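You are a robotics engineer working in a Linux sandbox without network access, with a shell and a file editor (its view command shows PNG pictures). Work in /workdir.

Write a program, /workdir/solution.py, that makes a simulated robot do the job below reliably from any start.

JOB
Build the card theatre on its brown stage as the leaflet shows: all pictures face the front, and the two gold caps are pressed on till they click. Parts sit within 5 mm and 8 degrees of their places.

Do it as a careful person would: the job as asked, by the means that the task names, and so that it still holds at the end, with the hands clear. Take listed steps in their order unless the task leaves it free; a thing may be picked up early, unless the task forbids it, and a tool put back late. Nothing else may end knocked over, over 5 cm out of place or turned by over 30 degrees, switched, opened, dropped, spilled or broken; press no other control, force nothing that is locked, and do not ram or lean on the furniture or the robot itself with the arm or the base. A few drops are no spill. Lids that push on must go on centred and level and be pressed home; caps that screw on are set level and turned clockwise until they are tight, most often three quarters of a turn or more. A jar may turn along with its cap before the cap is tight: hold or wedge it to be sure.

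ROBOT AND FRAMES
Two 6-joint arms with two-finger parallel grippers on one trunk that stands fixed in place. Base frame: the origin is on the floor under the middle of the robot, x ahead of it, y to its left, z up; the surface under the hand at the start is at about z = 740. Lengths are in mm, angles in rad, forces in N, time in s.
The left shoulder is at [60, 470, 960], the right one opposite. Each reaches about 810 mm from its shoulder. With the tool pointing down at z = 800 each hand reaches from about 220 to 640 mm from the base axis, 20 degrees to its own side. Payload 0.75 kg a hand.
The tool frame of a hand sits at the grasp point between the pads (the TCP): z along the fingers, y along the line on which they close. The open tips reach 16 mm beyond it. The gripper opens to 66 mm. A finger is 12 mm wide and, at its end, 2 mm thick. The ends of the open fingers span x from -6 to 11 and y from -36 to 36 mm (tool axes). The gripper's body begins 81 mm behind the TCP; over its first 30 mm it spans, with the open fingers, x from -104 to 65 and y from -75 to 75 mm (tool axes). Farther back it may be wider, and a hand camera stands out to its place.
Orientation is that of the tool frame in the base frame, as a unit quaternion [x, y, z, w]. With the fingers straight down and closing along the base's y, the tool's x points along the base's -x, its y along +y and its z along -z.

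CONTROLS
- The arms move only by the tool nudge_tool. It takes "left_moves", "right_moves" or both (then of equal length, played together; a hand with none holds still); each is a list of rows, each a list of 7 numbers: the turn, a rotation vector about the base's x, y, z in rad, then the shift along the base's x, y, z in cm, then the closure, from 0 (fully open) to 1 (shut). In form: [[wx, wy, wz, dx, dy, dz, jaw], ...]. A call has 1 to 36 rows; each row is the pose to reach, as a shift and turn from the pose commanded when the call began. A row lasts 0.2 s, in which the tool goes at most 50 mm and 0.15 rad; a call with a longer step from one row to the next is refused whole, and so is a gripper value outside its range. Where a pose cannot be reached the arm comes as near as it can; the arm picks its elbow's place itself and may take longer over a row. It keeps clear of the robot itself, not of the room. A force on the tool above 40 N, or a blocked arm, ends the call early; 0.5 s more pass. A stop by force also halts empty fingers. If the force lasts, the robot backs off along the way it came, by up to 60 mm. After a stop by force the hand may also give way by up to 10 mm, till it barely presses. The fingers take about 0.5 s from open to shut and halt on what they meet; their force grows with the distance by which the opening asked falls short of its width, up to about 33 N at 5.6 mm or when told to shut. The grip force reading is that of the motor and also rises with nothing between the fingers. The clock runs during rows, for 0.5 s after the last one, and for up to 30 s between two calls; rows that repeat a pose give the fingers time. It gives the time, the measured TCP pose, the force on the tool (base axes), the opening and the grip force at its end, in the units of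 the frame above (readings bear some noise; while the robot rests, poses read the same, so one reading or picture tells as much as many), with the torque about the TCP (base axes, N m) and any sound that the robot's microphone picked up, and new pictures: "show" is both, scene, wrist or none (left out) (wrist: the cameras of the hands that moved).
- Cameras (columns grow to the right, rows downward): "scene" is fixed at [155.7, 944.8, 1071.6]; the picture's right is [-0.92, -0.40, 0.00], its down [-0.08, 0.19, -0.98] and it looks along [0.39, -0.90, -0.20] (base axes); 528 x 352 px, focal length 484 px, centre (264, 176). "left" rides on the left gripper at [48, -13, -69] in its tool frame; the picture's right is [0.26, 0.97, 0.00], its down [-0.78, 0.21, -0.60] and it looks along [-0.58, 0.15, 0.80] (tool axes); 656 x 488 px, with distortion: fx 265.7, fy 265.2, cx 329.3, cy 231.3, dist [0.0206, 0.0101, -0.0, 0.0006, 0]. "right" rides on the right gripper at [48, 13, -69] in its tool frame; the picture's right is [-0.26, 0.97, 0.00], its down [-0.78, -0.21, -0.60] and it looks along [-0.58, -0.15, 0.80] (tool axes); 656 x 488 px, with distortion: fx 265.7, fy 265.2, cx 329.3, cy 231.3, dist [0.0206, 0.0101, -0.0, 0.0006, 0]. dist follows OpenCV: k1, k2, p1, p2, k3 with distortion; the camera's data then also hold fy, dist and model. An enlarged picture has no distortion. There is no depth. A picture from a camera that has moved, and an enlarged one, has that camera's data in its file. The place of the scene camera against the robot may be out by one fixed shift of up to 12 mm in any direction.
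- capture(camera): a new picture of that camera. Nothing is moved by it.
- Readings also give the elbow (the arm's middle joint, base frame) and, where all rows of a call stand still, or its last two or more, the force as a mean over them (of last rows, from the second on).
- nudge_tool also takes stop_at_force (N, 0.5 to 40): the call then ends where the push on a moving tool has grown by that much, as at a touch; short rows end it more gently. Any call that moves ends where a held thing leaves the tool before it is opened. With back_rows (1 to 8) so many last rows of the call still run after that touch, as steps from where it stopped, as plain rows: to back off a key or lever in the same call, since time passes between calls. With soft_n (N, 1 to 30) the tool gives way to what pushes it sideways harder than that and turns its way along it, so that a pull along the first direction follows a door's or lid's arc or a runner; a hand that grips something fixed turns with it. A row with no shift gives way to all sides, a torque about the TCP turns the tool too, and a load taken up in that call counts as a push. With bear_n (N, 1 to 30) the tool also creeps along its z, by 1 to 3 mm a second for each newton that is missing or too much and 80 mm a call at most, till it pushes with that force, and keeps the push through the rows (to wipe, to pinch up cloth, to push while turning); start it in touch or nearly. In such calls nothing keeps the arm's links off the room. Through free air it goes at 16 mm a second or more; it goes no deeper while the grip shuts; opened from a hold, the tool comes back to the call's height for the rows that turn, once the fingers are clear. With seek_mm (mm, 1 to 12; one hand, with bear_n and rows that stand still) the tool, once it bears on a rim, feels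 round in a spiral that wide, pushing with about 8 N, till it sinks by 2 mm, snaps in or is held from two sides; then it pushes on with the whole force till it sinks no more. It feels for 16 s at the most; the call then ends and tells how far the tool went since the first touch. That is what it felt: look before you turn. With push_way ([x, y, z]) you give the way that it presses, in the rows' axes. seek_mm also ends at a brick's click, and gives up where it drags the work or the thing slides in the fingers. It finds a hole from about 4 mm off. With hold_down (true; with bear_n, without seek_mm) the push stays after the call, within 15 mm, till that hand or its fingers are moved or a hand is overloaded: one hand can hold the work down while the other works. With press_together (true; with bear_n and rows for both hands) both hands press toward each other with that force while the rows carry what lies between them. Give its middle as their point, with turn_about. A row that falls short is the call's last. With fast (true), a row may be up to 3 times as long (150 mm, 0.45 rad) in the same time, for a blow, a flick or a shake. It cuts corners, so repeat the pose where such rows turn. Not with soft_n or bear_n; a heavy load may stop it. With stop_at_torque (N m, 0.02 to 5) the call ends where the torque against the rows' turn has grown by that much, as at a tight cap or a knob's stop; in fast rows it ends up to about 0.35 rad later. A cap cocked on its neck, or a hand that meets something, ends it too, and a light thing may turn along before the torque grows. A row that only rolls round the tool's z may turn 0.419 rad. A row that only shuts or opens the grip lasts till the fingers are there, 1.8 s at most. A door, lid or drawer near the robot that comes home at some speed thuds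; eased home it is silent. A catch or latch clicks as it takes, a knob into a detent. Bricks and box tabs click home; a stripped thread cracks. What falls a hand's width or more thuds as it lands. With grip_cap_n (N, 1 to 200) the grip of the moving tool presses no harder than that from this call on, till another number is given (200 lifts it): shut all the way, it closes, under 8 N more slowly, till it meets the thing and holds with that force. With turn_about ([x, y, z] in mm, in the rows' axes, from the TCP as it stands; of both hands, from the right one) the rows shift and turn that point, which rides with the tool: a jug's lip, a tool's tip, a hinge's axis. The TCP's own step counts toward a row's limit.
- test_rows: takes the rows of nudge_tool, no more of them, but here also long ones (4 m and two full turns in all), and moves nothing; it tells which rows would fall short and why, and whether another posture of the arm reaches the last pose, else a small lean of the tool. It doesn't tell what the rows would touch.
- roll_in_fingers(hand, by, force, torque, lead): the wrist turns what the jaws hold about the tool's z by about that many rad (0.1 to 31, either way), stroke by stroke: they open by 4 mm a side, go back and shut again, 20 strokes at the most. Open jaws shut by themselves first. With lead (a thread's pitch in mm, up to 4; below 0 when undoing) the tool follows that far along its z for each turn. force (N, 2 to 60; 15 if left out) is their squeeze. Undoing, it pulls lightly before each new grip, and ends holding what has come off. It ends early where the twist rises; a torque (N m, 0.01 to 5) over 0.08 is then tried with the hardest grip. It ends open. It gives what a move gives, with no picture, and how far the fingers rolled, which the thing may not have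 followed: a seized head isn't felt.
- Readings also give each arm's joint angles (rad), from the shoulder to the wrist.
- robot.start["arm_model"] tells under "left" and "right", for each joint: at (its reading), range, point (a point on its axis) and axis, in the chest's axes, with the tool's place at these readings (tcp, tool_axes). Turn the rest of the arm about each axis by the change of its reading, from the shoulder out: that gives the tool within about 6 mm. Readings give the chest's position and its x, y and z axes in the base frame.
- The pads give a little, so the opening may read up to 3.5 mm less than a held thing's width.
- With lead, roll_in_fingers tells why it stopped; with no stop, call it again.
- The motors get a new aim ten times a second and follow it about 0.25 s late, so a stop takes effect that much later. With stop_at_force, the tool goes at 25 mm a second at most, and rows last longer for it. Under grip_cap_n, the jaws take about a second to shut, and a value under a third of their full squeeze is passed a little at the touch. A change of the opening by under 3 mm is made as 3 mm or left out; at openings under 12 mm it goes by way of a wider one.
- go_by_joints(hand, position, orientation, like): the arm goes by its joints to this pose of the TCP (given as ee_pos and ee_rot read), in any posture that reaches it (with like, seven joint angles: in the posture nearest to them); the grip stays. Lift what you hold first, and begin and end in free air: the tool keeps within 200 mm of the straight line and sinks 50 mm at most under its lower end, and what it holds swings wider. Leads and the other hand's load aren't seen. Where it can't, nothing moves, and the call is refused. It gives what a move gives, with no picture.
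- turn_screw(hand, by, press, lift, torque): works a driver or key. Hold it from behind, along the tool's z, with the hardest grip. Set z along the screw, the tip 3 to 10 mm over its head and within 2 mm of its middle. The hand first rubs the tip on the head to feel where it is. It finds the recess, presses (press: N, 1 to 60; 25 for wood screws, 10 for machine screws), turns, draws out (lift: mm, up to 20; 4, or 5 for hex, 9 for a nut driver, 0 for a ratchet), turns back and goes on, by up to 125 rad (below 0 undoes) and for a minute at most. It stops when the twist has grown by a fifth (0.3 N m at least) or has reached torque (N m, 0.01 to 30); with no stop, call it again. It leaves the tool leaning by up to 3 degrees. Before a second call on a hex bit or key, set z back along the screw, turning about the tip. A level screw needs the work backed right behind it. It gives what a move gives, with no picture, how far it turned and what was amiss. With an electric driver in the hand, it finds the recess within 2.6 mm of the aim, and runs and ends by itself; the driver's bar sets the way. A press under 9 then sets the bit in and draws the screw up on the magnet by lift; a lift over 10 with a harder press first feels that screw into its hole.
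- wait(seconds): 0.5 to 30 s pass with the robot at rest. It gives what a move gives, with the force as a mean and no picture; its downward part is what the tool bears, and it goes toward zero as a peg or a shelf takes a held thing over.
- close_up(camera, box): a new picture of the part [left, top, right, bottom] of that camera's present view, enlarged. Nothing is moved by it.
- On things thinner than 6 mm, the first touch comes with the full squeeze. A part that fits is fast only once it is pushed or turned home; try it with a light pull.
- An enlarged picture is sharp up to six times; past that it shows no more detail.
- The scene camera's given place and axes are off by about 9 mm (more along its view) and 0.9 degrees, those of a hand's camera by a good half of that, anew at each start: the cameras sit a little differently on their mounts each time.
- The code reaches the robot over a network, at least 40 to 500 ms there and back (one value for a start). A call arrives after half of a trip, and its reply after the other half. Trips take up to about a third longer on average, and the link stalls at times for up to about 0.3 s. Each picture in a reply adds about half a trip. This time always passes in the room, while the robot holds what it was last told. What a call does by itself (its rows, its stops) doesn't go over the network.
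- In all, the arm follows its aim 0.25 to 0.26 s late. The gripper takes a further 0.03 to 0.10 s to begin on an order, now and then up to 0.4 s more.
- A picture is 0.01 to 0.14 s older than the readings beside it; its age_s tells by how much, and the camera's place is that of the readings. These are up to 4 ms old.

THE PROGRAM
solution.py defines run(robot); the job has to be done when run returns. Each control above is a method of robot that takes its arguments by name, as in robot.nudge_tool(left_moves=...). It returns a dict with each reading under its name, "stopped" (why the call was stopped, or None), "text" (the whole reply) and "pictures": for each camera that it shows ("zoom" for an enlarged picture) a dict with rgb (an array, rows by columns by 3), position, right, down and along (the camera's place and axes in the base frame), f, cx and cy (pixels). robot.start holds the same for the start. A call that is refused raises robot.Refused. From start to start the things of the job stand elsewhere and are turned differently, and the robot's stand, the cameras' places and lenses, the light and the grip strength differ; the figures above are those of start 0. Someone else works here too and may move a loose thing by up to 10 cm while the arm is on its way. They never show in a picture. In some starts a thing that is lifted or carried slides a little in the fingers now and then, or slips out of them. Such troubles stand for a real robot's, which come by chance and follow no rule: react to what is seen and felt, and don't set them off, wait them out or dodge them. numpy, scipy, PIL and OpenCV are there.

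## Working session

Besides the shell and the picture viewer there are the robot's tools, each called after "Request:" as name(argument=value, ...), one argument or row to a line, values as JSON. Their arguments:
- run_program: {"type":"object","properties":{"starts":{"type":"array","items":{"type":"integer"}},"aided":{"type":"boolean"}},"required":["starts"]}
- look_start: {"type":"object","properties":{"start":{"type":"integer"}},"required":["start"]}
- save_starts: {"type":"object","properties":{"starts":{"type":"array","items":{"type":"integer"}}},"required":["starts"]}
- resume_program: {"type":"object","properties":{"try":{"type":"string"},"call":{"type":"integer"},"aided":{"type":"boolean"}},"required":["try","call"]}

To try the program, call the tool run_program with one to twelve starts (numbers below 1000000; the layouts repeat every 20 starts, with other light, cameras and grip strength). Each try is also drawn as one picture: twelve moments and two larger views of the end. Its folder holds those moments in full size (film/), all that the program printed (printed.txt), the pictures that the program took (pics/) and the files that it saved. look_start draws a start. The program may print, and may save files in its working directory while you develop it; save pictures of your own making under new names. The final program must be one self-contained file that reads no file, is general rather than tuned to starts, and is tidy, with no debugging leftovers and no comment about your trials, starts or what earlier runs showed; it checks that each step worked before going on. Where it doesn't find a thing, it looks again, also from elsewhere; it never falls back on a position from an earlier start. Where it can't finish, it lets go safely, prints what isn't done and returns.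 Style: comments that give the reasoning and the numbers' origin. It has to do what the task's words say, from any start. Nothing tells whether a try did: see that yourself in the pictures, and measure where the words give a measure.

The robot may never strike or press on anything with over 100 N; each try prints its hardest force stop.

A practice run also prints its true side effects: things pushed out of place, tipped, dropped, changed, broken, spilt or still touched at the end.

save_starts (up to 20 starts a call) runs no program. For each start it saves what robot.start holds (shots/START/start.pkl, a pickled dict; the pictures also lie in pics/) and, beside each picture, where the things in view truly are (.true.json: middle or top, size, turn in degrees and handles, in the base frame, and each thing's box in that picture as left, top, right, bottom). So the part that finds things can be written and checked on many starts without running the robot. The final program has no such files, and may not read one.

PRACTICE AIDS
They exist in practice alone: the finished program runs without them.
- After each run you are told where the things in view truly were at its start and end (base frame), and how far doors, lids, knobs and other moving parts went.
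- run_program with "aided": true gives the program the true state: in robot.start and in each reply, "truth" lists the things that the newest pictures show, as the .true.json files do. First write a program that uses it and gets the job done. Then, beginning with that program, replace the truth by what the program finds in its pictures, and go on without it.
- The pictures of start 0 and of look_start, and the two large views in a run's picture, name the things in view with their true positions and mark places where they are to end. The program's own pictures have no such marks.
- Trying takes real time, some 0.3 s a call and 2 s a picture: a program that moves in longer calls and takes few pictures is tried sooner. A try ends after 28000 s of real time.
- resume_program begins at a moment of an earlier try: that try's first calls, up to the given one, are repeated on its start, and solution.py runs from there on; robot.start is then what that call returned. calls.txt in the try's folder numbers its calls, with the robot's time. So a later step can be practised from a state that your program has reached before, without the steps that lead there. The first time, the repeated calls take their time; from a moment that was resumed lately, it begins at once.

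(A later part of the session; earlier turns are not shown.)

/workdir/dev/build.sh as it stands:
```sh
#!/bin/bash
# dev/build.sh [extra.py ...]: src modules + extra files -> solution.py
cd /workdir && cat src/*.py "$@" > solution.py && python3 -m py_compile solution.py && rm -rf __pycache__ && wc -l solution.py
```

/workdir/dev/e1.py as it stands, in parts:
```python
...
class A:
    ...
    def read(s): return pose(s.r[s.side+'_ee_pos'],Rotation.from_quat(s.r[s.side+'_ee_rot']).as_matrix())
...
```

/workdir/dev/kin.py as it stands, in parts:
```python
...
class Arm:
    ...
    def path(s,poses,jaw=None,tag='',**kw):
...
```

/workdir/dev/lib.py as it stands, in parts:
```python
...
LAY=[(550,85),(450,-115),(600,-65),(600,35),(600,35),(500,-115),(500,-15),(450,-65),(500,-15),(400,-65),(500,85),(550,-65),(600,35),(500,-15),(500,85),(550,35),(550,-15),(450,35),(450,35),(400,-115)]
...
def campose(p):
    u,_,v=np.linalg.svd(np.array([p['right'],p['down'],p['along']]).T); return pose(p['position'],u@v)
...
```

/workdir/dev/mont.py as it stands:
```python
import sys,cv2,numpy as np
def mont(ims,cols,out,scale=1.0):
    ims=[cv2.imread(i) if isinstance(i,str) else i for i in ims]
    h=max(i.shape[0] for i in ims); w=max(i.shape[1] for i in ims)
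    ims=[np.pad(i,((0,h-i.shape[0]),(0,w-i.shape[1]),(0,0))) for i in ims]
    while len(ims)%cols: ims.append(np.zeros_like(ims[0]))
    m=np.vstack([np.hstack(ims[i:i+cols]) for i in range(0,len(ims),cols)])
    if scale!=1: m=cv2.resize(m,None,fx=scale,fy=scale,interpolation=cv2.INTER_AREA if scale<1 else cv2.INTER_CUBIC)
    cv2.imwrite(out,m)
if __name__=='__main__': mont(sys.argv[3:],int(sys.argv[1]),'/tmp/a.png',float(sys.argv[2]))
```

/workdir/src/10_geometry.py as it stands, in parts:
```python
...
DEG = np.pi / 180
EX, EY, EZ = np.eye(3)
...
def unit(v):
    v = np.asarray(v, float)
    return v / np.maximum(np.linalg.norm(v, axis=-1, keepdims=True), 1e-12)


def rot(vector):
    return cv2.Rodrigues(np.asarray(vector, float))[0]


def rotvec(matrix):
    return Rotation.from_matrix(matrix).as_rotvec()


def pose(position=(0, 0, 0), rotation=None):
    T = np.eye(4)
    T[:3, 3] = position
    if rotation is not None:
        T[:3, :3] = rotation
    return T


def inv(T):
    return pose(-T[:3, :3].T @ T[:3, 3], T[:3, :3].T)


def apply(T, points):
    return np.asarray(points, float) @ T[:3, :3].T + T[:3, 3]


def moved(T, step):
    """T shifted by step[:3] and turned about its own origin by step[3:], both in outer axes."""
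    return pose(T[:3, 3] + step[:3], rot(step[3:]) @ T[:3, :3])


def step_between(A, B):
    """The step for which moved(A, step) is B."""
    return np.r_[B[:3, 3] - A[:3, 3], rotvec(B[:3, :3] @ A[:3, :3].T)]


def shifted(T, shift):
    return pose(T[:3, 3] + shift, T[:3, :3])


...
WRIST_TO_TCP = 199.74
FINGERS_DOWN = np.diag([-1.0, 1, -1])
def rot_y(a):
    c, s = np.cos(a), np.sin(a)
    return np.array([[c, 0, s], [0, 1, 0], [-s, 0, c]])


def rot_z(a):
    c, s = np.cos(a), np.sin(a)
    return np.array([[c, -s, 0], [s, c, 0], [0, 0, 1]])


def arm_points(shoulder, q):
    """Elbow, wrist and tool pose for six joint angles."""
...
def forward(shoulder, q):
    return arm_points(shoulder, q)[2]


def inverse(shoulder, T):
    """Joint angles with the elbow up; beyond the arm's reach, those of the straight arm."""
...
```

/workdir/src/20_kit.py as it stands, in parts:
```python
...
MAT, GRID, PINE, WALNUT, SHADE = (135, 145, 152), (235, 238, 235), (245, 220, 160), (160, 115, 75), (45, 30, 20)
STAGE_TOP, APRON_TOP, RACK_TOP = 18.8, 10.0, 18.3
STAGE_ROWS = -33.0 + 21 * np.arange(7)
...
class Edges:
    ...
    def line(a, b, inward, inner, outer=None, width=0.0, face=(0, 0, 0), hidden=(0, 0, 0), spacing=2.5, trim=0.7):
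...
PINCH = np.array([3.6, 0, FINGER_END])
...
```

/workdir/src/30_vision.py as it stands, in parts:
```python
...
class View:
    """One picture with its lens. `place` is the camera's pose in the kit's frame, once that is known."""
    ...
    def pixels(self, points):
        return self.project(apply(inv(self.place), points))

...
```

```bash
cd /workdir && cat > /tmp/t.py <<'E'
import pickle,numpy as np,cv2
L=pickle.load(open('/workdir/runs/015_start6/log.pkl','rb'))
np.set_printoptions(precision=1,suppress=True,linewidth=200)
for b in range(4):
    l=L[16*b:16*b+16]; print(l[0][0],'dt',(l[-1][1]-l[0][1])/15, 'res',np.array([x[5] for x in l]).std(0))
    Q=np.array([x[3]-x[2] for x in l])*1e3
    for j in range(6): print(j,'%.1f'%Q[0,j],Q[:,j]-Q[0,j])
print(np.array([x[6]+x[7] for x in L[:10]]))
E
python3 /tmp/t.py
```

```text
gj dt 1.0533333333333335 res [0.7 0.9 0.5 0.5 0.5 0.4 0.9 0.6 0.8 0.4 0.5 0.3 0.5 0.7 0.7]
0 -0.5 [ 0.  -0.4 -0.1  0.1  0.2  0.5  0.7  0.8  0.7  1.   1.1  2.6  2.8  2.9  3.5  3.7]
1 11.1 [ 0.   0.2  0.4 -0.3  0.4  2.8  3.3  2.9  3.6  4.9  4.9  5.1  5.3  6.   6.1  6.3]
2 0.5 [ 0.   1.8  7.2 10.2 10.  10.2 10.3 11.4 12.3 13.6 13.7 14.  13.6 13.5 13.8 13.9]
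3 -1.6 [ 0.   1.3  1.4  1.3  1.3  1.9  1.7  1.6  2.   3.3  3.4  3.1  3.6  3.7 11.2 10.9]
4 1.4 [ 0.  -0.2 -3.  -2.7 -2.3  4.3  2.3  1.8 -1.9  4.9  5.   5.   3.5  3.7  3.9  4.2]
5 -6.5 [ 0.   1.7  2.9  4.5  4.5  7.1  8.7  8.7  9.7 10.1 10.1  9.8 12.2 12.2 12.2 12.1]
nd dt 1.0733333333333335 res [0.7 1.1 0.7 0.3 0.8 0.3 0.6 0.8 0.9 0.5 0.5 0.4 0.6 0.5 0.4]
0 -0.7 [ 0.  -0.2  0.4  0.4  0.6  0.7  0.8  0.7  0.7  0.9  1.3  2.7  3.   3.2  4.6  4.7]
1 11.3 [0.  0.5 0.7 0.6 1.8 2.3 2.8 2.7 2.9 3.4 3.6 4.4 4.4 4.6 5.7 6.1]
2 2.3 [ 0.   0.1 -0.1  1.   1.8  1.8  1.7  4.9  5.3  6.9  7.3  7.3 10.6 11.  10.  11.2]
3 1.3 [0.  0.7 0.5 0.3 0.5 0.5 0.5 0.5 0.6 0.7 0.7 0.4 0.4 0.5 0.5 0.4]
4 5.0 [ 0.   0.   0.5 -3.1 -3.5 -3.2 -2.8 -3.1 -3.  -1.9 -1.8 -1.2 -0.8 -0.8 -0.3 -0.2]
5 -1.7 [0.  0.3 1.9 3.9 4.1 3.8 3.8 3.9 4.  4.1 4.2 5.  6.6 6.7 7.1 9. ]
gj dt 1.0666666666666667 res [0.7 0.7 0.7 0.4 0.8 0.4 0.8 0.8 1.  0.5 0.5 0.3 0.5 0.6 0.6]
0 -1.0 [0.  0.2 0.2 0.2 0.3 0.4 0.6 0.7 1.  1.5 1.5 2.2 2.3 2.9 4.9 5.4]
1 9.3 [ 0.   0.2  0.4  0.7  0.9  1.   1.7  7.   8.9  8.9  9.   9.1  9.8  9.7 10.5 17.8]
2 6.0 [ 0.  14.8 15.  23.1 22.8 23.2 21.5 13.  11.1 11.1 11.3 21.3 15.5 16.2 16.5  0.6]
3 3.4 [0.  0.7 0.8 0.6 0.9 0.8 0.6 0.6 0.4 0.3 0.9 0.6 0.7 0.7 0.9 7.1]
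4 -5.1 [ 0.  -3.  -1.  -8.2 -6.7 -1.2 -1.5  9.5  9.4  6.4  6.6  5.2  9.2  8.9  6.2 24.6]
5 -2.7 [ 0.   3.8  3.7  7.6  7.8  7.9  7.6  7.5  7.6  7.9  7.9 12.8 12.7 12.9 14.7 14.2]
nd dt 1.0866666666666664 res [0.3 1.  0.8 0.5 0.8 0.4 0.9 1.5 1.1 0.8 0.6 0.4 0.9 0.8 1. ]
0 1.2 [ 0.   0.  -0.3 -0.2 -0.4 -0.3 -0.  -0.1  0.1  0.2  0.3  1.2  1.2  1.1  1.   1. ]
1 8.4 [ 0.  -0.2  0.6  0.2  0.9  0.8 10.1 11.9 12.6 12.6 12.4 13.5 15.7 15.8 16.1 16.2]
2 8.5 [ 0.  11.5 18.5 20.  19.7 20.4  5.4  2.8  1.4  1.4  2.3  3.4  1.5  4.1  8.4  8.6]
3 -1.1 [ 0.   0.   0.2  6.9  8.   8.1  6.6  6.8  6.5  6.4  6.7  8.4 12.3 12.8 12.4 12.7]
4 -5.8 [ 0.  -3.8 -7.3 -0.6 -3.7 -3.7 13.6 15.  14.9  9.1  9.2 11.5 15.6 10.4  8.   9.5]
5 1.4 [0.  1.5 5.  4.4 4.5 4.5 5.1 5.  4.8 4.4 4.5 4.9 4.6 4.7 4.7 5. ]
[[ 225.1  331.9 1178.1  449.2   59.9  943.6]
 [ 225.1  331.9 1178.1  448.9   60.1  942.8]
 [ 225.1  331.9 1178.1  448.5   60.8  940.9]
 [ 225.1  331.9 1178.1  447.9   61.4  940.3]
 [ 225.1  331.9 1178.1  447.9   61.5  940. ]
 [ 225.1  331.9 1177.   446.9   62.5  938.2]
 [ 225.1  331.9 1177.   447.3   62.3  938. ]
 [ 225.1  331.9 1177.   447.3   62.4  937.9]
 [ 225.1  331.9 1177.   447.7   62.2  937.3]
 [ 226.   331.9 1177.   446.6   63.3  935.8]]
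```

```bash
cd /workdir && cat > /tmp/t.py <<'E'
exec(open('/workdir/dev/lib.py').read())
L=pickle.load(open('/workdir/runs/015_start6/log.pkl','rb')); sh=np.array([60,470,960.])
np.set_printoptions(precision=1,suppress=True,linewidth=200)
for b in range(4):
    l=L[16*b:16*b+16]; print(l[0][0],np.linalg.norm(arm_points(sh,l[0][2])[1]-sh))
    Q=np.array([step_between(forward(sh,x[2]+i*.0005),forward(sh,x[3]))*[1,1,1,1e3,1e3,1e3] for i,x in enumerate(l)])
    for j in range(6): print(j,Q[:,j])
    if b==0:
        for j in (3,4,5): print('raw',j,np.array([x[4][j]-l[0][4][j] for x in l])*1e3)
E
python3 /tmp/t.py
```

```text
gj 536.0562065122223
0 [-0.8 -1.2 -1.7 -2.3 -2.3 -3.4 -3.1 -3.3 -2.9 -4.1 -4.2 -3.7 -3.4 -3.4 -2.6 -2.7]
1 [-0.1 -0.2  0.1  0.2 -0.1  0.4 -0.1 -0.4 -1.  -0.2 -0.5 -0.3 -0.7 -1.1 -0.1 -0.4]
2 [-6.4 -6.7 -8.1 -8.2 -8.1 -9.3 -9.  -8.6 -8.6 -9.6 -9.2 -8.9 -8.4 -8.2 -8.3 -8. ]
3 [ 7.1  7.9  8.7  9.   8.3 12.7 10.5  9.4  7.3 12.3 11.3 10.1  8.3  7.4 12.2 11.1]
4 [13.8 13.  13.9 14.7 14.8 19.8 17.6 17.1 14.2 19.7 19.3 19.3 16.1 16.  11.1 11.3]
5 [ 5.2  3.4  3.7  2.6  2.8 -1.4 -1.8 -1.3 -0.8 -3.3 -3.  -1.  -2.3 -2.1 -2.7 -2.3]
raw 3 [ 0.  2.  2.  2.  2.  2.  2.  2.  2.  4.  4.  4.  4.  4. 11. 11.]
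raw 4 [ 0.  0. -3. -3. -3.  4.  2.  2. -2.  5.  5.  5.  4.  4.  4.  4.]
raw 5 [ 0.  2.  3.  5.  5.  7.  9.  9. 10. 10. 10. 10. 12. 12. 12. 12.]
nd 536.0562065122223
0 [-1.5 -1.6 -1.6 -1.2 -1.3 -1.4 -1.5 -2.1 -2.3 -2.7 -2.8 -2.4 -3.  -3.1 -2.5 -2.8]
1 [ 0.9  0.5  0.3 -0.3 -0.5 -0.8 -1.1 -1.1 -1.4 -1.3 -1.5 -1.3 -1.  -1.3 -1.2 -1.4]
2 [-7.5 -7.3 -6.8 -6.5 -6.9 -6.7 -6.5 -7.  -6.8 -7.1 -6.9 -6.8 -7.4 -7.2 -7.  -7.1]
3 [12.5 12.1 10.9  8.1  8.   7.3  6.4  7.   6.2  6.9  6.   5.4  6.3  5.6  4.7  4.3]
4 [14.1 13.5 12.6  9.3  9.7  9.9  9.8 11.4 11.2 12.8 12.7 13.  14.5 14.3 14.  13.9]
5 [-1.1 -1.4 -2.3 -2.6 -2.3 -1.7 -1.6 -1.4 -1.2 -1.3 -0.9 -0.1 -1.2 -0.9  0.2 -1.2]
gj 595.6239356766027
0 [-0.3 -1.8 -2.2 -2.2 -2.5 -3.6 -3.3 -4.2 -4.  -3.4 -3.5 -4.5 -4.4 -4.3 -3.2 -3.7]
1 [ 0.2  1.1  0.9  0.6  0.3  0.5 -0.1 -0.1 -0.5 -0.9 -1.2 -0.6 -1.1 -1.1 -0.8  0.4]
2 [ -8.1 -12.8 -12.5 -14.6 -14.1 -14.  -13.3 -13.6 -13.6 -12.8 -12.5 -15.4 -13.4 -13.  -13.  -12.8]
3 [ 8.6 14.6 14.7 14.2 13.9 15.5 13.5 16.1 14.6 11.9 11.4 14.6 12.7 11.7  9.9 18.4]
4 [ 8.6 16.1 17.2 16.4 16.5 20.3 18.8 23.7 23.1 19.9 19.3 23.9 21.9 21.5 18.5 21.4]
5 [  3.7   2.1   1.4   1.2   0.5  -1.7  -1.   -5.3  -4.9  -3.3  -3.2  -6.1  -7.4  -6.7  -5.1 -11.7]
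nd 595.6239356766027
0 [ 0.  -1.  -1.6 -2.3 -1.8 -2.  -3.3 -3.4 -3.2 -2.3 -2.4 -2.6 -2.8 -2.3 -2.7 -3.1]
1 [ 0.8  1.1  0.9  2.2  1.6  1.3  1.2  0.7  0.2 -0.7 -0.9 -0.3  0.1 -0.5 -0.8 -1. ]
2 [ -7.9 -11.1 -13.3 -13.9 -13.6 -13.3 -14.  -13.7 -13.1 -12.3 -11.9 -12.7 -13.3 -13.6 -14.6 -14.2]
3 [ 5.2  8.2  9.5 17.8 16.3 15.5 18.5 17.7 15.8 11.7 11.2 13.7 18.  16.1 15.9 15.8]
4 [ 9.7 15.  16.3 18.3 14.9 14.7 22.8 22.4 21.3 16.4 16.3 18.  18.7 16.  17.6 17.9]
5 [ 2.5  3.   1.3 -0.6  0.5  0.8 -6.8 -7.2 -6.7 -3.7 -3.6 -3.8 -5.1 -2.8 -1.8 -2.6]
```

```bash
cd /workdir && cat > /tmp/t.py <<'E'
exec(open('/workdir/dev/lib.py').read())
L=pickle.load(open('/workdir/runs/015_start6/log.pkl','rb')); sh=np.array([60,470,960.])
np.set_printoptions(precision=1,suppress=True,linewidth=200)
def svd(R): u,_,v=np.linalg.svd(R); return u@v
def gs(R,a,b):
    A=unit(R[:,a]); B=unit(R[:,b]-A*(A@R[:,b])); M=np.zeros((3,3)); M[:,a]=A; M[:,b]=B; c=3-a-b; M[:,c]=np.cross(M[:,(c+1)%3],M[:,(c+2)%3]); return M
H={'none':lambda R:R,'R2':lambda R:svd(R.round(2)),'Rq':lambda R:Rotation.from_matrix(R.round(2)).as_matrix(),'rv':lambda R:rot(rotvec(R).round(2)),'q2':lambda R:Rotation.from_quat(Rotation.from_matrix(R).as_quat().round(2)).as_matrix()}
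for a in range(3):
    for b in range(3):
        if a!=b: H[f'gs{a}{b}']=lambda R,a=a,b=b:gs(R.round(2),a,b)
for s in('xyz','XYZ','ZYZ'): H[s]=lambda R,s=s:Rotation.from_euler(s,Rotation.from_matrix(R).as_euler(s).round(2)).as_matrix()
for n,h in H.items():
    out=[]
    for b in range(4):
        l=L[16*b:16*b+16]; A=[forward(sh,x[2]+i*.0005) for i,x in enumerate(l)]
        qa=np.array([inverse(sh,pose(T[:3,3],h(T[:3,:3]))) for T in A]); q=np.array([x[3] for x in l])
        out.append(np.diff(qa-q,axis=0).std(0)*1e3)
    print(n,*out)
E
python3 /tmp/t.py
```

```text
none [0.4 0.7 1.5 1.9 2.8 0.9] [0.5 0.4 1.2 0.2 1.  0.8] [0.5 2.1 7.1 1.6 6.1 1.7] [0.3 2.3 5.5 1.9 5.6 1. ]
R2 [0.9 1.5 3.1 3.8 4.  2.1] [0.9 1.4 3.5 3.  3.1 2.4] [1.  3.9 9.  2.7 6.9 2.9] [0.9 5.1 9.8 4.  8.5 3. ]
Rq [0.9 1.5 3.1 3.8 4.  2.1] [0.9 1.4 3.5 3.  3.1 2.4] [1.  3.9 9.  2.7 6.9 2.9] [0.9 5.1 9.8 4.  8.5 3. ]
rv [1.  2.2 4.3 3.4 5.9 3.2] [1.  2.2 4.  2.8 5.3 3.1] [ 0.5  4.9 12.3  1.7  8.6  3.4] [ 0.3  5.4 12.2  1.9  9.3  3. ]
q2 [0.4 3.6 6.7 2.5 8.9 3.1] [0.5 3.6 7.6 1.7 7.9 3. ] [ 0.6  8.6 18.2  2.8 14.2  5.3] [ 0.4  8.6 17.9  3.  14.9  5.2]
gs01 [0.9 1.7 3.5 3.6 3.4 2.2] [0.9 1.7 3.8 2.9 3.6 2.2] [1.  3.7 8.7 2.7 6.6 2.8] [0.9 4.9 9.5 4.  8.3 2.8]
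gs02 [1.  1.9 3.6 3.6 5.5 2.2] [1.  1.8 3.8 3.  4.  2.3] [1.  4.1 9.3 2.7 7.2 2.8] [ 0.9  5.2 10.1  4.1  8.8  2.9]
gs10 [0.9 1.7 3.5 3.6 3.4 2. ] [0.9 1.7 3.8 2.9 3.6 2. ] [1.  3.7 8.7 2.7 6.6 3.1] [0.9 4.9 9.5 4.  8.3 3.2]
gs12 [1.1 1.8 3.8 4.5 3.8 2.5] [1.1 1.8 4.3 3.8 4.  3. ] [1.  3.7 8.7 2.7 6.6 3.1] [0.9 4.9 9.5 4.  8.3 3.2]
gs20 [1.2 2.  3.9 4.5 5.8 2.8] [1.2 2.  4.3 3.8 4.4 3.2] [1.  4.1 9.3 2.7 7.2 2.8] [ 0.9  5.2 10.1  4.1  8.8  2.9]
gs21 [1.2 2.  3.9 4.5 5.8 2.8] [1.2 2.  4.3 3.8 4.4 3.3] [1.  4.1 9.3 2.7 7.2 3.2] [ 0.9  5.2 10.1  4.1  8.8  3.3]
xyz [1.3 2.  4.8 4.5 4.9 3.4] [1.3 2.  4.  4.2 4.3 3.4] [ 0.9  5.  11.8  3.5 10.   2.8] [ 0.9  5.2 10.5  3.7  9.9  2.4]
XYZ [0.4 2.5 5.2 2.3 7.3 1.7] [0.5 2.6 5.  1.2 5.8 1.4] [1.1 4.2 9.3 3.1 7.9 3.1] [1.1 4.3 8.3 4.7 7.  3.3]
ZYZ [0.9 1.5 3.3 3.5 4.2 6.6] [1.  1.4 3.1 3.  3.5 6. ] [1.1 3.6 9.1 3.  6.7 4.8] [1.  3.2 6.7 4.7 5.7 5.4]
```

```bash
cd /workdir && cat > src/40_arm.py <<'E'

# ----------------------------------------------------------------------------------------------
# One arm, in the terms of its own readings
# ----------------------------------------------------------------------------------------------

class Setback(Exception):
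    """A step didn't work out."""


class Arm:
    """Moves an arm so that its reading, not just its command, gets where it should.

    A joint follows its command only once that is ahead by more than its friction allows: command minus
    reading stays within `sag` plus or minus `play`. Both are learnt from the moves and added to the commands.
    """
    # The straight arm's wrist is 605.8 mm from the shoulder; a row beyond that would end its call.
    LONGEST = 604.5

    def __init__(self, robot, side):
        self.robot, self.side = robot, side
        self.sign = 1 if side == "left" else -1
        self.signs = np.array([-self.sign, 1, 1, -self.sign, 1, -self.sign])
        model = robot.start["arm_model"][side]
        self.shoulder = np.round(robot.start["chest position"]) + model["point"][1]
        self.sag = np.array([0, -0.020, -0.009, 0, -0.002, 0])
        self.play = np.array([0.005, 0.014, 0.006, 0.002, 0.003, 0.003])
        self.jaw, self.aim, self.aim_known = 0.0, None, False
        self.note(robot.start)

    def note(self, reply):
        """Take in a reading. The angles come in steps of 1.5 mrad, so they are refined with the tool's pose."""
        self.reply, self.gap = reply, reply[self.side + "_finger_gap"]
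        q = np.array(reply[self.side + "_joint angles"])[[0, 1, 3, 4, 5, 6]] * self.signs
        read = pose(reply[self.side + "_ee_pos"], Rotation.from_quat(reply[self.side + "_ee_rot"]).as_matrix())
        T, noise = forward(self.shoulder, q), np.array([0.1] * 3 + [0.001] * 3)
        J = np.array([step_between(T, forward(self.shoulder, q + 1e-5 * e)) / noise / 1e-5 for e in np.eye(6)])
        self.q = q + np.linalg.solve(J @ J.T + np.eye(6) / 0.0006 ** 2, J @ (step_between(T, read) / noise))
        self.pose = forward(self.shoulder, self.q)

    def within_reach(self, T):
        wrist = T[:3, 3] - WRIST_TO_TCP * T[:3, 2] - self.shoulder
        return shifted(T, -unit(wrist) * max(np.linalg.norm(wrist) - self.LONGEST, 0))

    def set_aim(self):
        """Rows count from the commanded pose, which no reading tells; a move by the joints sets it."""
        self.aim = self.within_reach(forward(self.shoulder, self.q + self.sag))
        self.note(self.robot.go_by_joints(hand=self.side, position=self.aim[:3, 3].tolist(),
                                          orientation=Rotation.from_matrix(self.aim[:3, :3]).as_quat().tolist(),
                                          like=list(self.reply[self.side + "_joint angles"])))
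        self.aim_known = True

    def send(self, aims, **options):
        """Command these poses, one row each. Returns whether they all ran."""
        for first in range(0, len(aims), 36):
            some = [self.within_reach(T) for T in aims[first:first + 36]]
            steps = [step_between(self.aim, T) for T in some]
            rows = [np.r_[s[3:], s[:3] / 10, self.jaw].tolist() for s in steps]
            self.note(self.robot.nudge_tool(**{self.side + "_moves": rows}, **options))
            self.aim = some[-1]
            if self.reply["stopped"] or "bear_n" in options:
                self.aim, self.aim_known = self.pose, False
                return False
        return True

    def aim_for(self, goal, q, aim):
        """The command that takes the joints from the angles q, under the command aim, to the angles goal."""
        ahead = np.clip(inverse(self.shoulder, aim) - q - self.sag, -self.play, self.play)
        share = np.clip(np.abs(goal - q) / 0.0007 - 0.3, 0, 1)
        return forward(self.shoulder, goal + self.sag + share * np.sign(goal - q) * self.play + (1 - share) * ahead)

    def follow(self, poses, **options):
        """Make the reading pass through these poses, one row each."""
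        aims, q, before = [self.aim], self.q, self.q
        for T in poses:
            before, q = q, inverse(self.shoulder, T)
            aims += line_to(aims[-1], self.aim_for(q, before, aims[-1]), 48, 0.145)
        start = self.q
        done = self.send(aims[1:], **options)
        if done:
            self.learn_sag(np.where((q - before) * (self.q - start) > 0, self.q - start, 0))
        return done

    def learn_sag(self, turned):
        lag = inverse(self.shoulder, self.aim) - self.q
        sure = 0.7 * np.clip(np.abs(turned) / 0.003 - 0.3, 0, 1)
        self.sag += sure * (lag - np.sign(turned) * self.play - self.sag)
        self.sag = np.clip(self.sag, lag - self.play, lag + self.play)

    def nudge(self, point, shift):
        """Shift a point of the tool by a few mm. A commanded turn comes in jerks, so the command only shifts."""
        def outcome(offset):
            wanted = inverse(self.shoulder, shifted(self.aim, offset)) - self.sag
            return np.clip(self.q, wanted - self.play, wanted + self.play)

        goal, offset, best = apply(self.pose, point) + shift, np.array(shift, float), (np.inf, None)
        for _ in range(80):
            miss = goal - apply(forward(self.shoulder, outcome(offset)), point)
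            if np.linalg.norm(miss) < best[0]:
                best = np.linalg.norm(miss), offset
            if best[0] < 0.1:
                break
            offset = offset + 0.5 * miss
        start = self.q
        done = self.send(line_to(self.aim, shifted(self.aim, best[1]), 4, 1))
        if done:
            self.learn_sag(self.q - start)
        return done


def line_to(A, B, mm, rad):
    """Poses from A (left out) straight to B, at most so far apart."""
    step = step_between(A, B)
    n = int(max(np.linalg.norm(step[:3]) / mm, np.linalg.norm(step[3:]) / rad)) + 1
    return [moved(A, step * k / n) for k in range(1, n + 1)]
E
cat > dev/e3.py <<'E'
import pickle
def run(robot):
    rng=np.random.default_rng(1); a=Arm(robot,'left'); a.jaw=.8; a.set_aim(); L=[]
    for trial in range(24):
        th=rng.uniform(10,45)*DEG; R=rot(-th*EX)@rot_z(90*DEG)@FINGERS_DOWN; d=[530,575,597][trial%3]
        T=pose((300,rng.uniform(70,140),1000),R)
        while np.linalg.norm(T[:3,3]-WRIST_TO_TCP*T[:3,2]-a.shoulder)<d: T[0,3]+=1
        pt=PINCH+R.T@[0,0,-55]; mode=trial//3%2; F=apply(T,pt)
        if trial==0: a.follow(line_to(a.pose,shifted(T,[-30,0,15]),30,.12))
        a.follow(line_to(a.pose,shifted(T,[-3,2,6]),30,.1))
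        rec=[]
        for h in (-8,-12,-12.5,-13,-13.5,-17,-21,-26):
            G=shifted(T,[0,0,h])
            if mode==0 or h>-12.2: a.follow(line_to(a.pose,G,3,.02))
            else: a.nudge(pt,apply(G,pt)-apply(a.pose,pt))
            rec.append((apply(a.pose,pt)-apply(G,pt),step_between(G,a.pose)[3:],a.q,inverse(a.shoulder,a.aim),a.sag.copy()))
        L.append((d,mode,rec))
    pickle.dump(L,open('log.pkl','wb'))
E
cat > dev/a3.py <<'E'
import pickle,numpy as np,glob
np.set_printoptions(precision=1,suppress=True,linewidth=200)
L=pickle.load(open(sorted(glob.glob('/workdir/runs/*/log.pkl'))[-1],'rb'))
for d in (530,575,597):
    for mode in (0,1):
        E=np.array([[np.r_[r[0],r[1]*1e3] for r in rec] for dd,m,rec in L if (dd,m)==(d,mode)])
        print(d,mode,'x',np.sqrt((E[...,0]**2).mean(0)),'y',np.sqrt((E[...,1]**2).mean(0)),'z',np.sqrt((E[...,2]**2).mean(0)),'rot',np.sqrt((E[...,3:]**2).mean((0,2))).round())
E
dev/build.sh dev/e3.py
```

```text
591 solution.py
```

Request:
run_program(
  starts=[6],
)

```text
start 6: the program ran to its end; ended at 287 s after 218 calls; force stops 0; side effects: none; picture: runs/016_start6/film.png
truly, at the start (base frame, mm): blue waves card middle [390.0, 302.0, 775.0], turned -90.0 degrees; teal waves card middle [390.0, -227.0, 779.0], turned -90.0 degrees; duck figure middle [390.0, 189.0, 790.0], turned -90.0 degrees; frog figure middle [390.0, -307.0, 787.0], turned -90.0 degrees; boat figure middle [390.0, -367.0, 797.0], turned -90.0 degrees; reeds card middle [445.0, 197.0, 800.0], turned -90.0 degrees; reeds card middle [445.0, -227.0, 800.0], turned -90.0 degrees; blossom tree middle [443.0, 297.0, 808.0], turned -90.0 degrees; autumn tree middle [443.0, -327.0, 808.0], turned -90.0 degrees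; backdrop middle [608.0, 257.0, 827.0], turned -90.0 degrees; curtain arch middle [613.0, -287.0, 827.0], turned -90.0 degrees; roof rail middle [500.0, 257.0, 773.0], turned -90.0 degrees; roof rail middle [500.0, -287.0, 773.0], turned -90.0 degrees; purple bunting card middle [555.0, 257.0, 779.0], turned -90.0 degrees; cream bunting card middle [555.0, -287.0, 779.0], turned -90.0 degrees; footlight cap middle [375.0, 69.0, 765.0], turned -90.0 degrees
truly, at the end (base frame, mm): blue waves card middle [390.0, 302.0, 775.0], turned -90.0 degrees; teal waves card middle [390.0, -227.0, 779.0], turned -90.0 degrees; duck figure middle [390.0, 189.0, 790.0], turned -90.0 degrees; frog figure middle [390.0, -307.0, 787.0], turned -90.0 degrees; boat figure middle [390.0, -367.0, 797.0], turned -90.0 degrees; reeds card middle [445.0, 197.0, 800.0], turned -90.0 degrees; reeds card middle [445.0, -227.0, 800.0], turned -90.0 degrees; blossom tree middle [443.0, 297.0, 808.0], turned -90.0 degrees; autumn tree middle [443.0, -327.0, 808.0], turned -90.0 degrees; backdrop middle [608.0, 257.0, 827.0], turned -90.0 degrees; curtain arch middle [613.0, -287.0, 827.0], turned -90.0 degrees; roof rail middle [500.0, 257.0, 773.0], turned -90.0 degrees; roof rail middle [500.0, -287.0, 773.0], turned -90.0 degrees; purple bunting card middle [555.0, 257.0, 779.0], turned -90.0 degrees; cream bunting card middle [555.0, -287.0, 779.0], turned -90.0 degrees; footlight cap middle [375.0, 69.0, 765.0], turned -90.0 degrees
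```

```bash
cd /workdir && python3 dev/a3.py
```

```text
530 0 x [1.2 0.5 0.8 0.3 0.3 0.4 0.3 0.6] y [2.2 0.7 0.9 1.3 0.5 0.5 0.6 0.8] z [1.6 1.1 0.4 0.9 2.1 1.6 1.6 1.1] rot [5. 2. 2. 3. 3. 3. 3. 3.]
530 1 x [0.8 0.7 0.6 1.1 1.  1.2 1.4 0.4] y [2.  1.5 0.4 0.7 0.4 1.  0.5 0.4] z [2.4 2.5 0.8 0.8 0.6 1.3 0.3 0.7] rot [5. 5. 5. 6. 6. 6. 6. 7.]
575 0 x [2.4 1.9 1.7 1.  1.1 1.6 0.8 0.9] y [1.2 0.7 0.5 0.8 0.6 0.5 0.6 0.7] z [1.8 2.5 1.3 1.2 1.3 2.2 2.3 2.1] rot [4. 6. 4. 4. 4. 5. 4. 3.]
575 1 x [1.9 0.3 0.5 0.8 0.4 0.4 0.6 0.5] y [2.2 1.5 0.5 0.3 0.4 0.4 0.4 0.6] z [1.2 2.4 1.  0.6 0.9 1.1 1.4 1.5] rot [4. 3. 4. 5. 6. 6. 6. 6.]
597 0 x [1.5 0.6 0.8 0.8 1.5 0.7 0.7 0.8] y [0.8 1.4 0.6 0.7 1.2 0.5 0.9 1. ] z [1.6 0.8 1.7 1.9 1.3 2.2 2.1 1.1] rot [3. 5. 3. 5. 5. 2. 3. 3.]
597 1 x [1.  1.7 0.5 0.4 0.6 0.4 0.7 0.3] y [1.2 1.4 0.6 0.3 0.6 0.6 0.4 0.4] z [2.8 2.1 1.4 0.7 0.9 0.8 1.3 1.4] rot [6. 6. 7. 7. 8. 8. 7. 7.]
```

```bash
cd /workdir && cat > /tmp/t.py <<'E'
import pickle,numpy as np,glob,cv2,sys
sys.path.insert(0,'dev'); from mont import mont
L=pickle.load(open(sorted(glob.glob('/workdir/runs/*/log.pkl'))[-1],'rb')); ims=[]
for j in range(6):
    im=np.full((500,600,3),255,np.uint8); c=[0,-20,-9,0,0,0][j]; s=[20,10,10,20,15,20][j]
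    for k in range(-60,60,5):
        cv2.line(im,(300+(k-c)*s,0),(300+(k-c)*s,500),(220,)*3); cv2.putText(im,str(k),(290+(k-c)*s,495),0,.4,(0,0,0)); cv2.line(im,(0,250-k*s),(600,250-k*s),(220,)*3 if k else (0,0,0)); cv2.putText(im,str(k),(0,250-k*s),0,.4,(0,0,0))
    for d,m,rec in L:
        for a,b in list(zip(rec,rec[1:]))[1:]:
            x=(b[3][j]-a[2][j])*1e3; y=(b[2][j]-a[2][j])*1e3
            cv2.circle(im,(int(300+(x-c)*s),int(250-y*s)),3,(255,0,0) if m==0 else (0,0,255),-1 if d<590 else 1)
    ims.append(im)
mont(ims,3,'/tmp/a.png')
E
python3 /tmp/t.py
```

```text
(no output)
```

View /tmp/a.png

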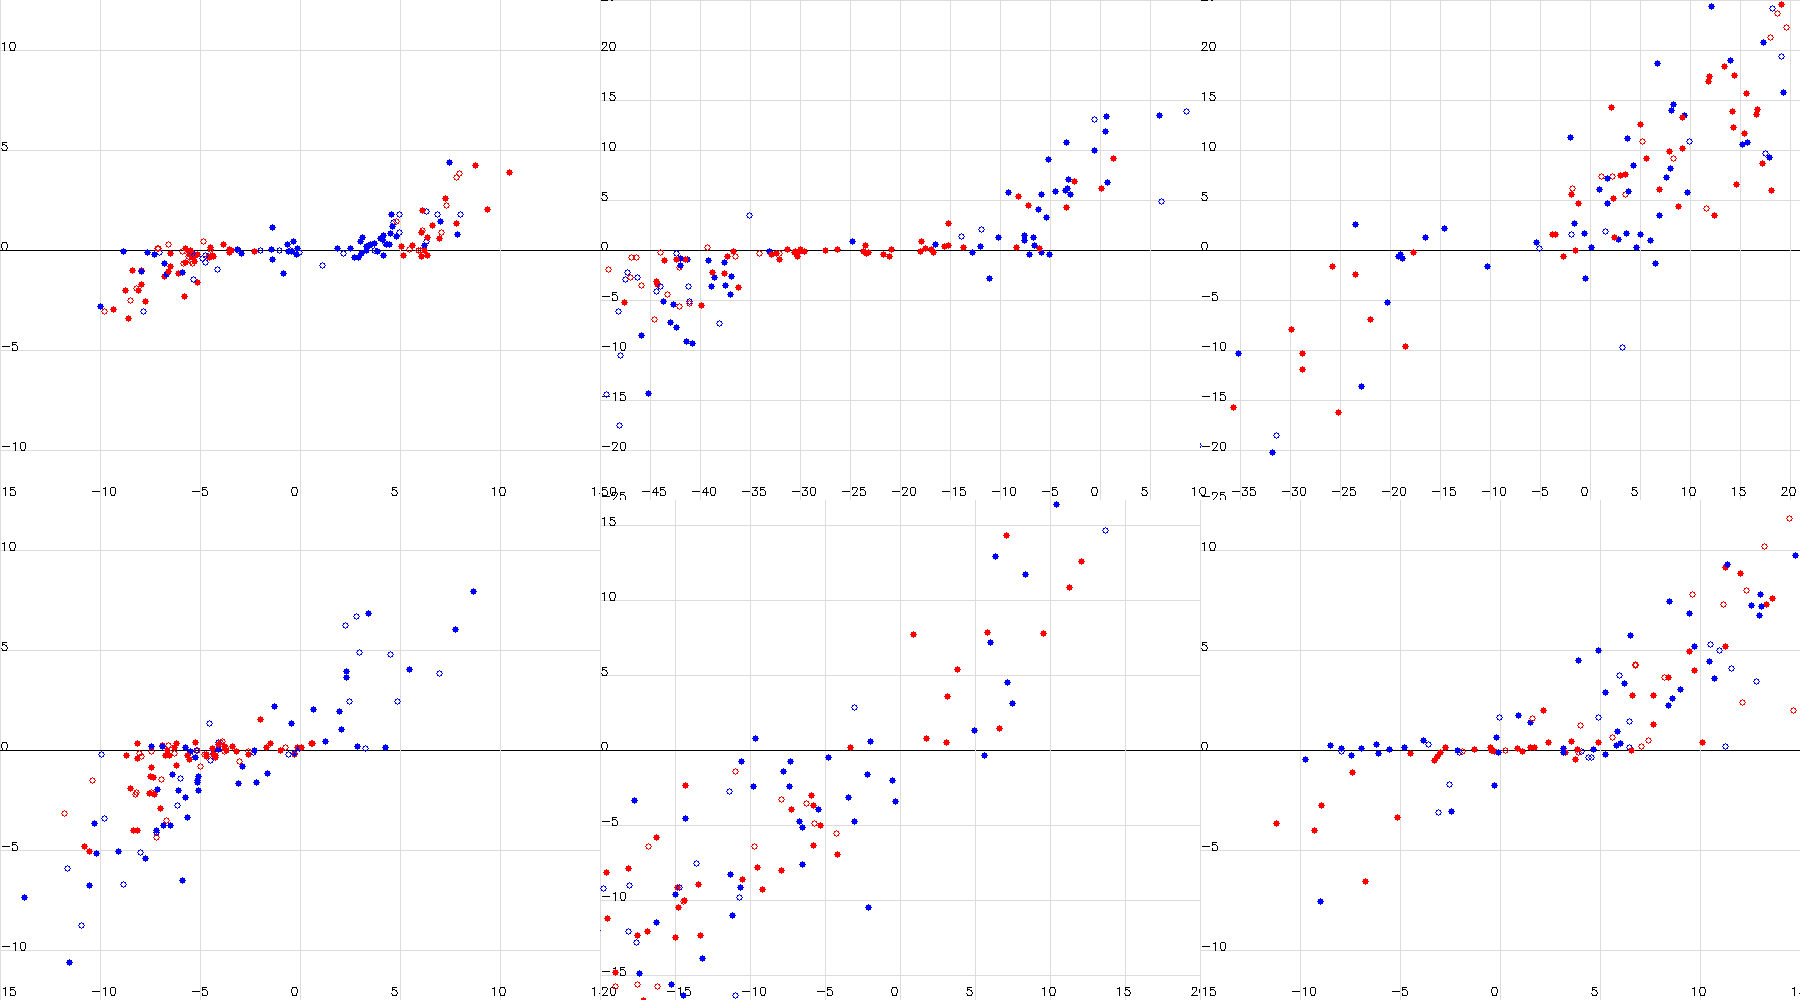

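```bash
cd /workdir && sed -i 's/\[0, -0.020, -0.009, 0, -0.002, 0\]/[0, -0.022, -0.010, 0, -0.002, 0]/; s/\[0.005, 0.014, 0.006, 0.002, 0.003, 0.003\]/[0.0052, 0.015, 0.008, 0.0023, 0.003, 0.0045]/' src/40_arm.py && cat > /tmp/t.py <<'E'
exec(open('/workdir/dev/lib.py').read())
log=pickle.load(open('runs/011_start6/log.pkl','rb')); ims=[]
for i,l in enumerate(log):
    if l[1]=='pic' and i>112:
        side=l[0]; o='left' if side=='right' else 'right'; r=l[2]; p=l[3]['pictures'][side]; v=View(p); v.place=campose(p)
        T=pose(r[o+'_ee_pos'],Rotation.from_quat(r[o+'_ee_rot']).as_matrix()); print(i,side,apply(inv(T),p['position']))
        im=cv2.resize(((p['rgb'][:,:,::-1]/255.)**.55*255).astype(np.uint8),None,fx=2,fy=2)
        for z in range(0,-221,-20):
            for x in range(-100,101,20): cv2.circle(im,tuple((v.pixels(apply(T,[x,0,z]))*2).astype(int)),2,(0,0,255) if x and z%100 else (0,255,0),-1)
        ims.append(im[:600,300:1000])
mont(ims,3,'/tmp/a.png',.9)
E
rm /tmp/a.png; python3 /tmp/t.py
```

```text
Traceback (most recent call last):
  File "/tmp/t.py", line 11, in <module>
    mont(ims,3,'/tmp/a.png',.9)
    ~~~~^^^^^^^^^^^^^^^^^^^^^^^
  File "/workdir/dev/mont.py", line 4, in mont
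    h=max(i.shape[0] for i in ims); w=max(i.shape[1] for i in ims)
ValueError: max() iterable argument is empty
```

View /tmp/a.png

```text
The path /tmp/a.png does not exist. Please provide a valid path.
```

```bash
cd /workdir && sed -i 's/for i,l in enumerate(log):/for i,l in enumerate([l for l in log if l[1]=="pic"][-3:]):/; s/ and i>112//' /tmp/t.py && python3 /tmp/t.py
```

```text
0 right [  -3.72 -355.61  -62.25]
1 right [  -3.44 -355.94  -60.75]
2 right [  -3.35 -356.15  -60.45]
```

View /tmp/a.png

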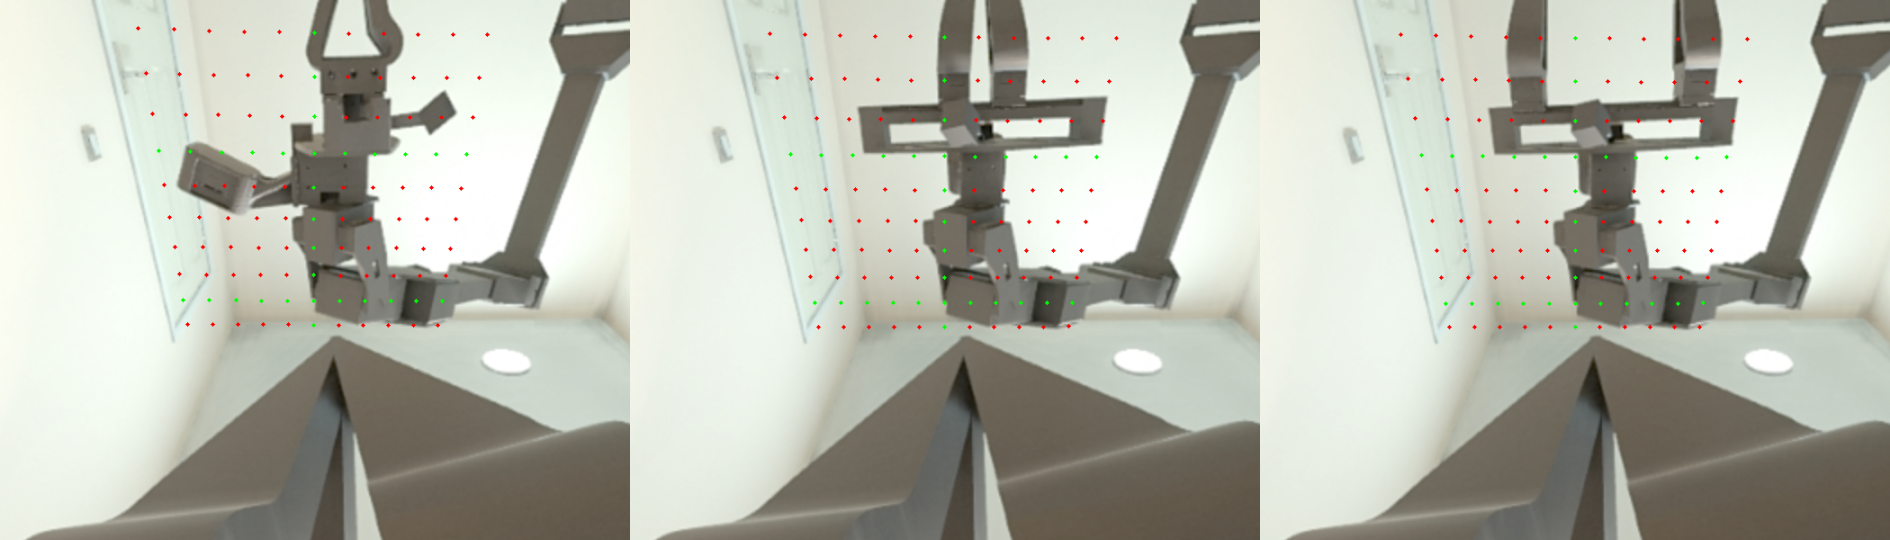

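```bash
cd /workdir && cat > /tmp/t.py <<'E'
exec(open('/workdir/dev/lib.py').read())
from collections import defaultdict
S=defaultdict(dict)
for s in range(20):
    for f in glob.glob(f'shots/{s}/pics/*.true.json'):
        for t in json.load(open(f))['things']:
            if 'centre' in t and not any(k in t['name'] for k in('card','figure','tree','backdrop','arch','rail','cap')):
                S[t['name']].setdefault((t['centre'][0]-LAY[s][0],t['centre'][1]-LAY[s][1],tuple(t['size']),t['yaw'],t['foot_top_z'][1]-756),set()).add(s)
for n in S: print(n,S[n])
mont([f'shots/{s}/pics/000_scene.png' for s in (1,2,3,5,9,12,15,17,19)],3,'/tmp/a.png')
E
python3 /tmp/t.py | cut -c1-900
```

```text
theatre board {(0.0, 0.0, (800.0, 330.0, 34.0), -90.0, 18.0): {2}}
```

View /tmp/a.png

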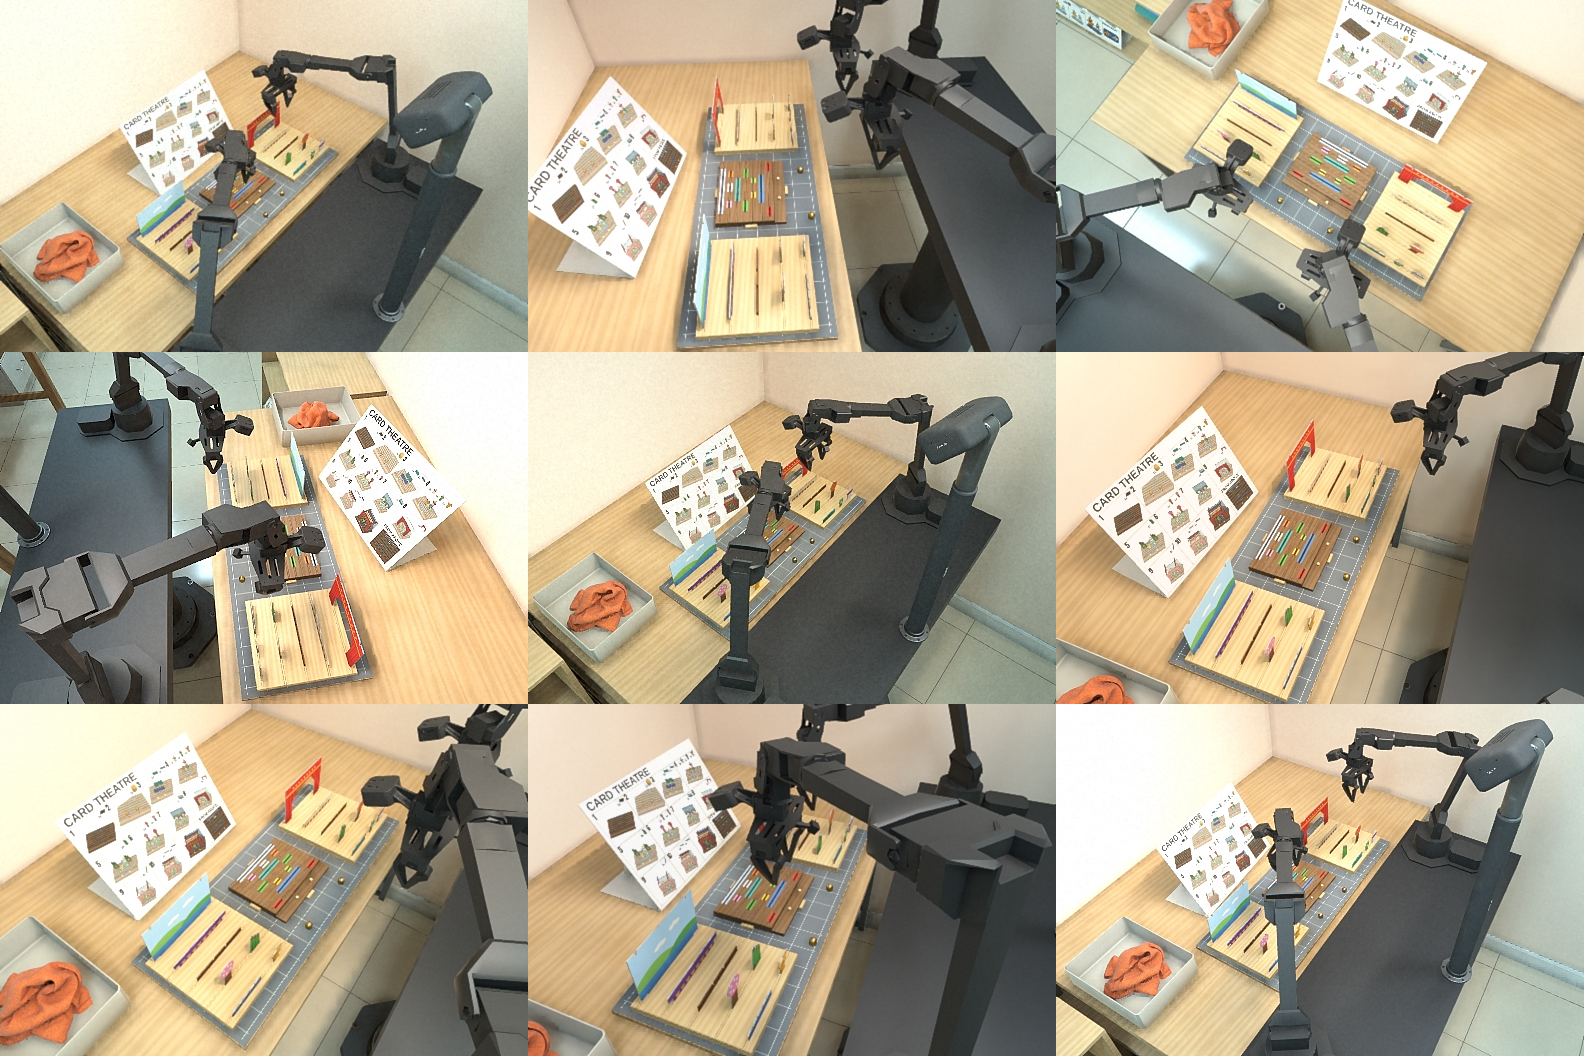

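```bash
cd /workdir && sed -i 's/18.8, 10.0, 18.3/18.8, 10.0, 18.0/' src/20_kit.py && cat > dev/e4.py <<'E'
import pickle
def run(robot):
    rng=np.random.default_rng(1); L=[]
    t=[t for t in robot.start['truth'] if t['name'] in('backdrop','curtain arch')][0]
    K=np.array([round((t['centre'][0]-110)/50)*50,t['centre'][1]-(272 if t['name']=='backdrop' else -272),756]); print(K)
    arms=[Arm(robot,s) for s in('left','right')]
    def park(a): a.follow(line_to(a.pose,pose((330,a.sign*470,1030),FINGERS_DOWN),40,.13))
    def snap(a):
        p=robot.capture(camera=a.side)['pictures'][a.side]; L.append((a.side,a.q,a.pose,a.gap,p,inverse(a.shoulder,a.aim),dict(a.reply,truth=0)))
    for a in arms: a.set_aim(); park(a)
    for a in arms:
        a.jaw=.7
        for i in range(30):
            while True:
                if i<14: p=[rng.uniform(-60,95),rng.uniform(-50,70)*a.sign,rng.uniform(115,170)]; R=rot_y(-rng.uniform(0,20)*DEG)@rot(-a.sign*rng.uniform(0,40)*DEG*EX)@rot_z(-a.sign*90*DEG)@FINGERS_DOWN
                elif i<22: p=[rng.uniform(-110,70),rng.uniform(200,350)*a.sign,rng.uniform(130,170)]; R=rot_y(-rng.uniform(0,15)*DEG)@rot(-a.sign*rng.uniform(0,40)*DEG*EX)@rot_z(-a.sign*90*DEG)@FINGERS_DOWN
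                else: p=[rng.uniform(-150,-50),rng.uniform(0,130)*a.sign,rng.uniform(130,200)]; R=rot_z(-a.sign*rng.uniform(0,60)*DEG)@rot_y(-rng.uniform(0,40)*DEG)@FINGERS_DOWN
                T=pose(K+p,R)
                if np.linalg.norm(T[:3,3]-WRIST_TO_TCP*T[:3,2]-a.shoulder)<598: break
            a.follow(line_to(a.pose,T,40,.13)+[T]); snap(a)
            if i%7==0:
                for k in range(3): a.follow([moved(a.pose,np.r_[rng.normal(0,2,3),rng.normal(0,.01,3)])]); snap(a)
        park(a)
    pickle.dump((K,L),open('log.pkl','wb'))
E
dev/build.sh dev/e4.py
```

```text
597 solution.py
```

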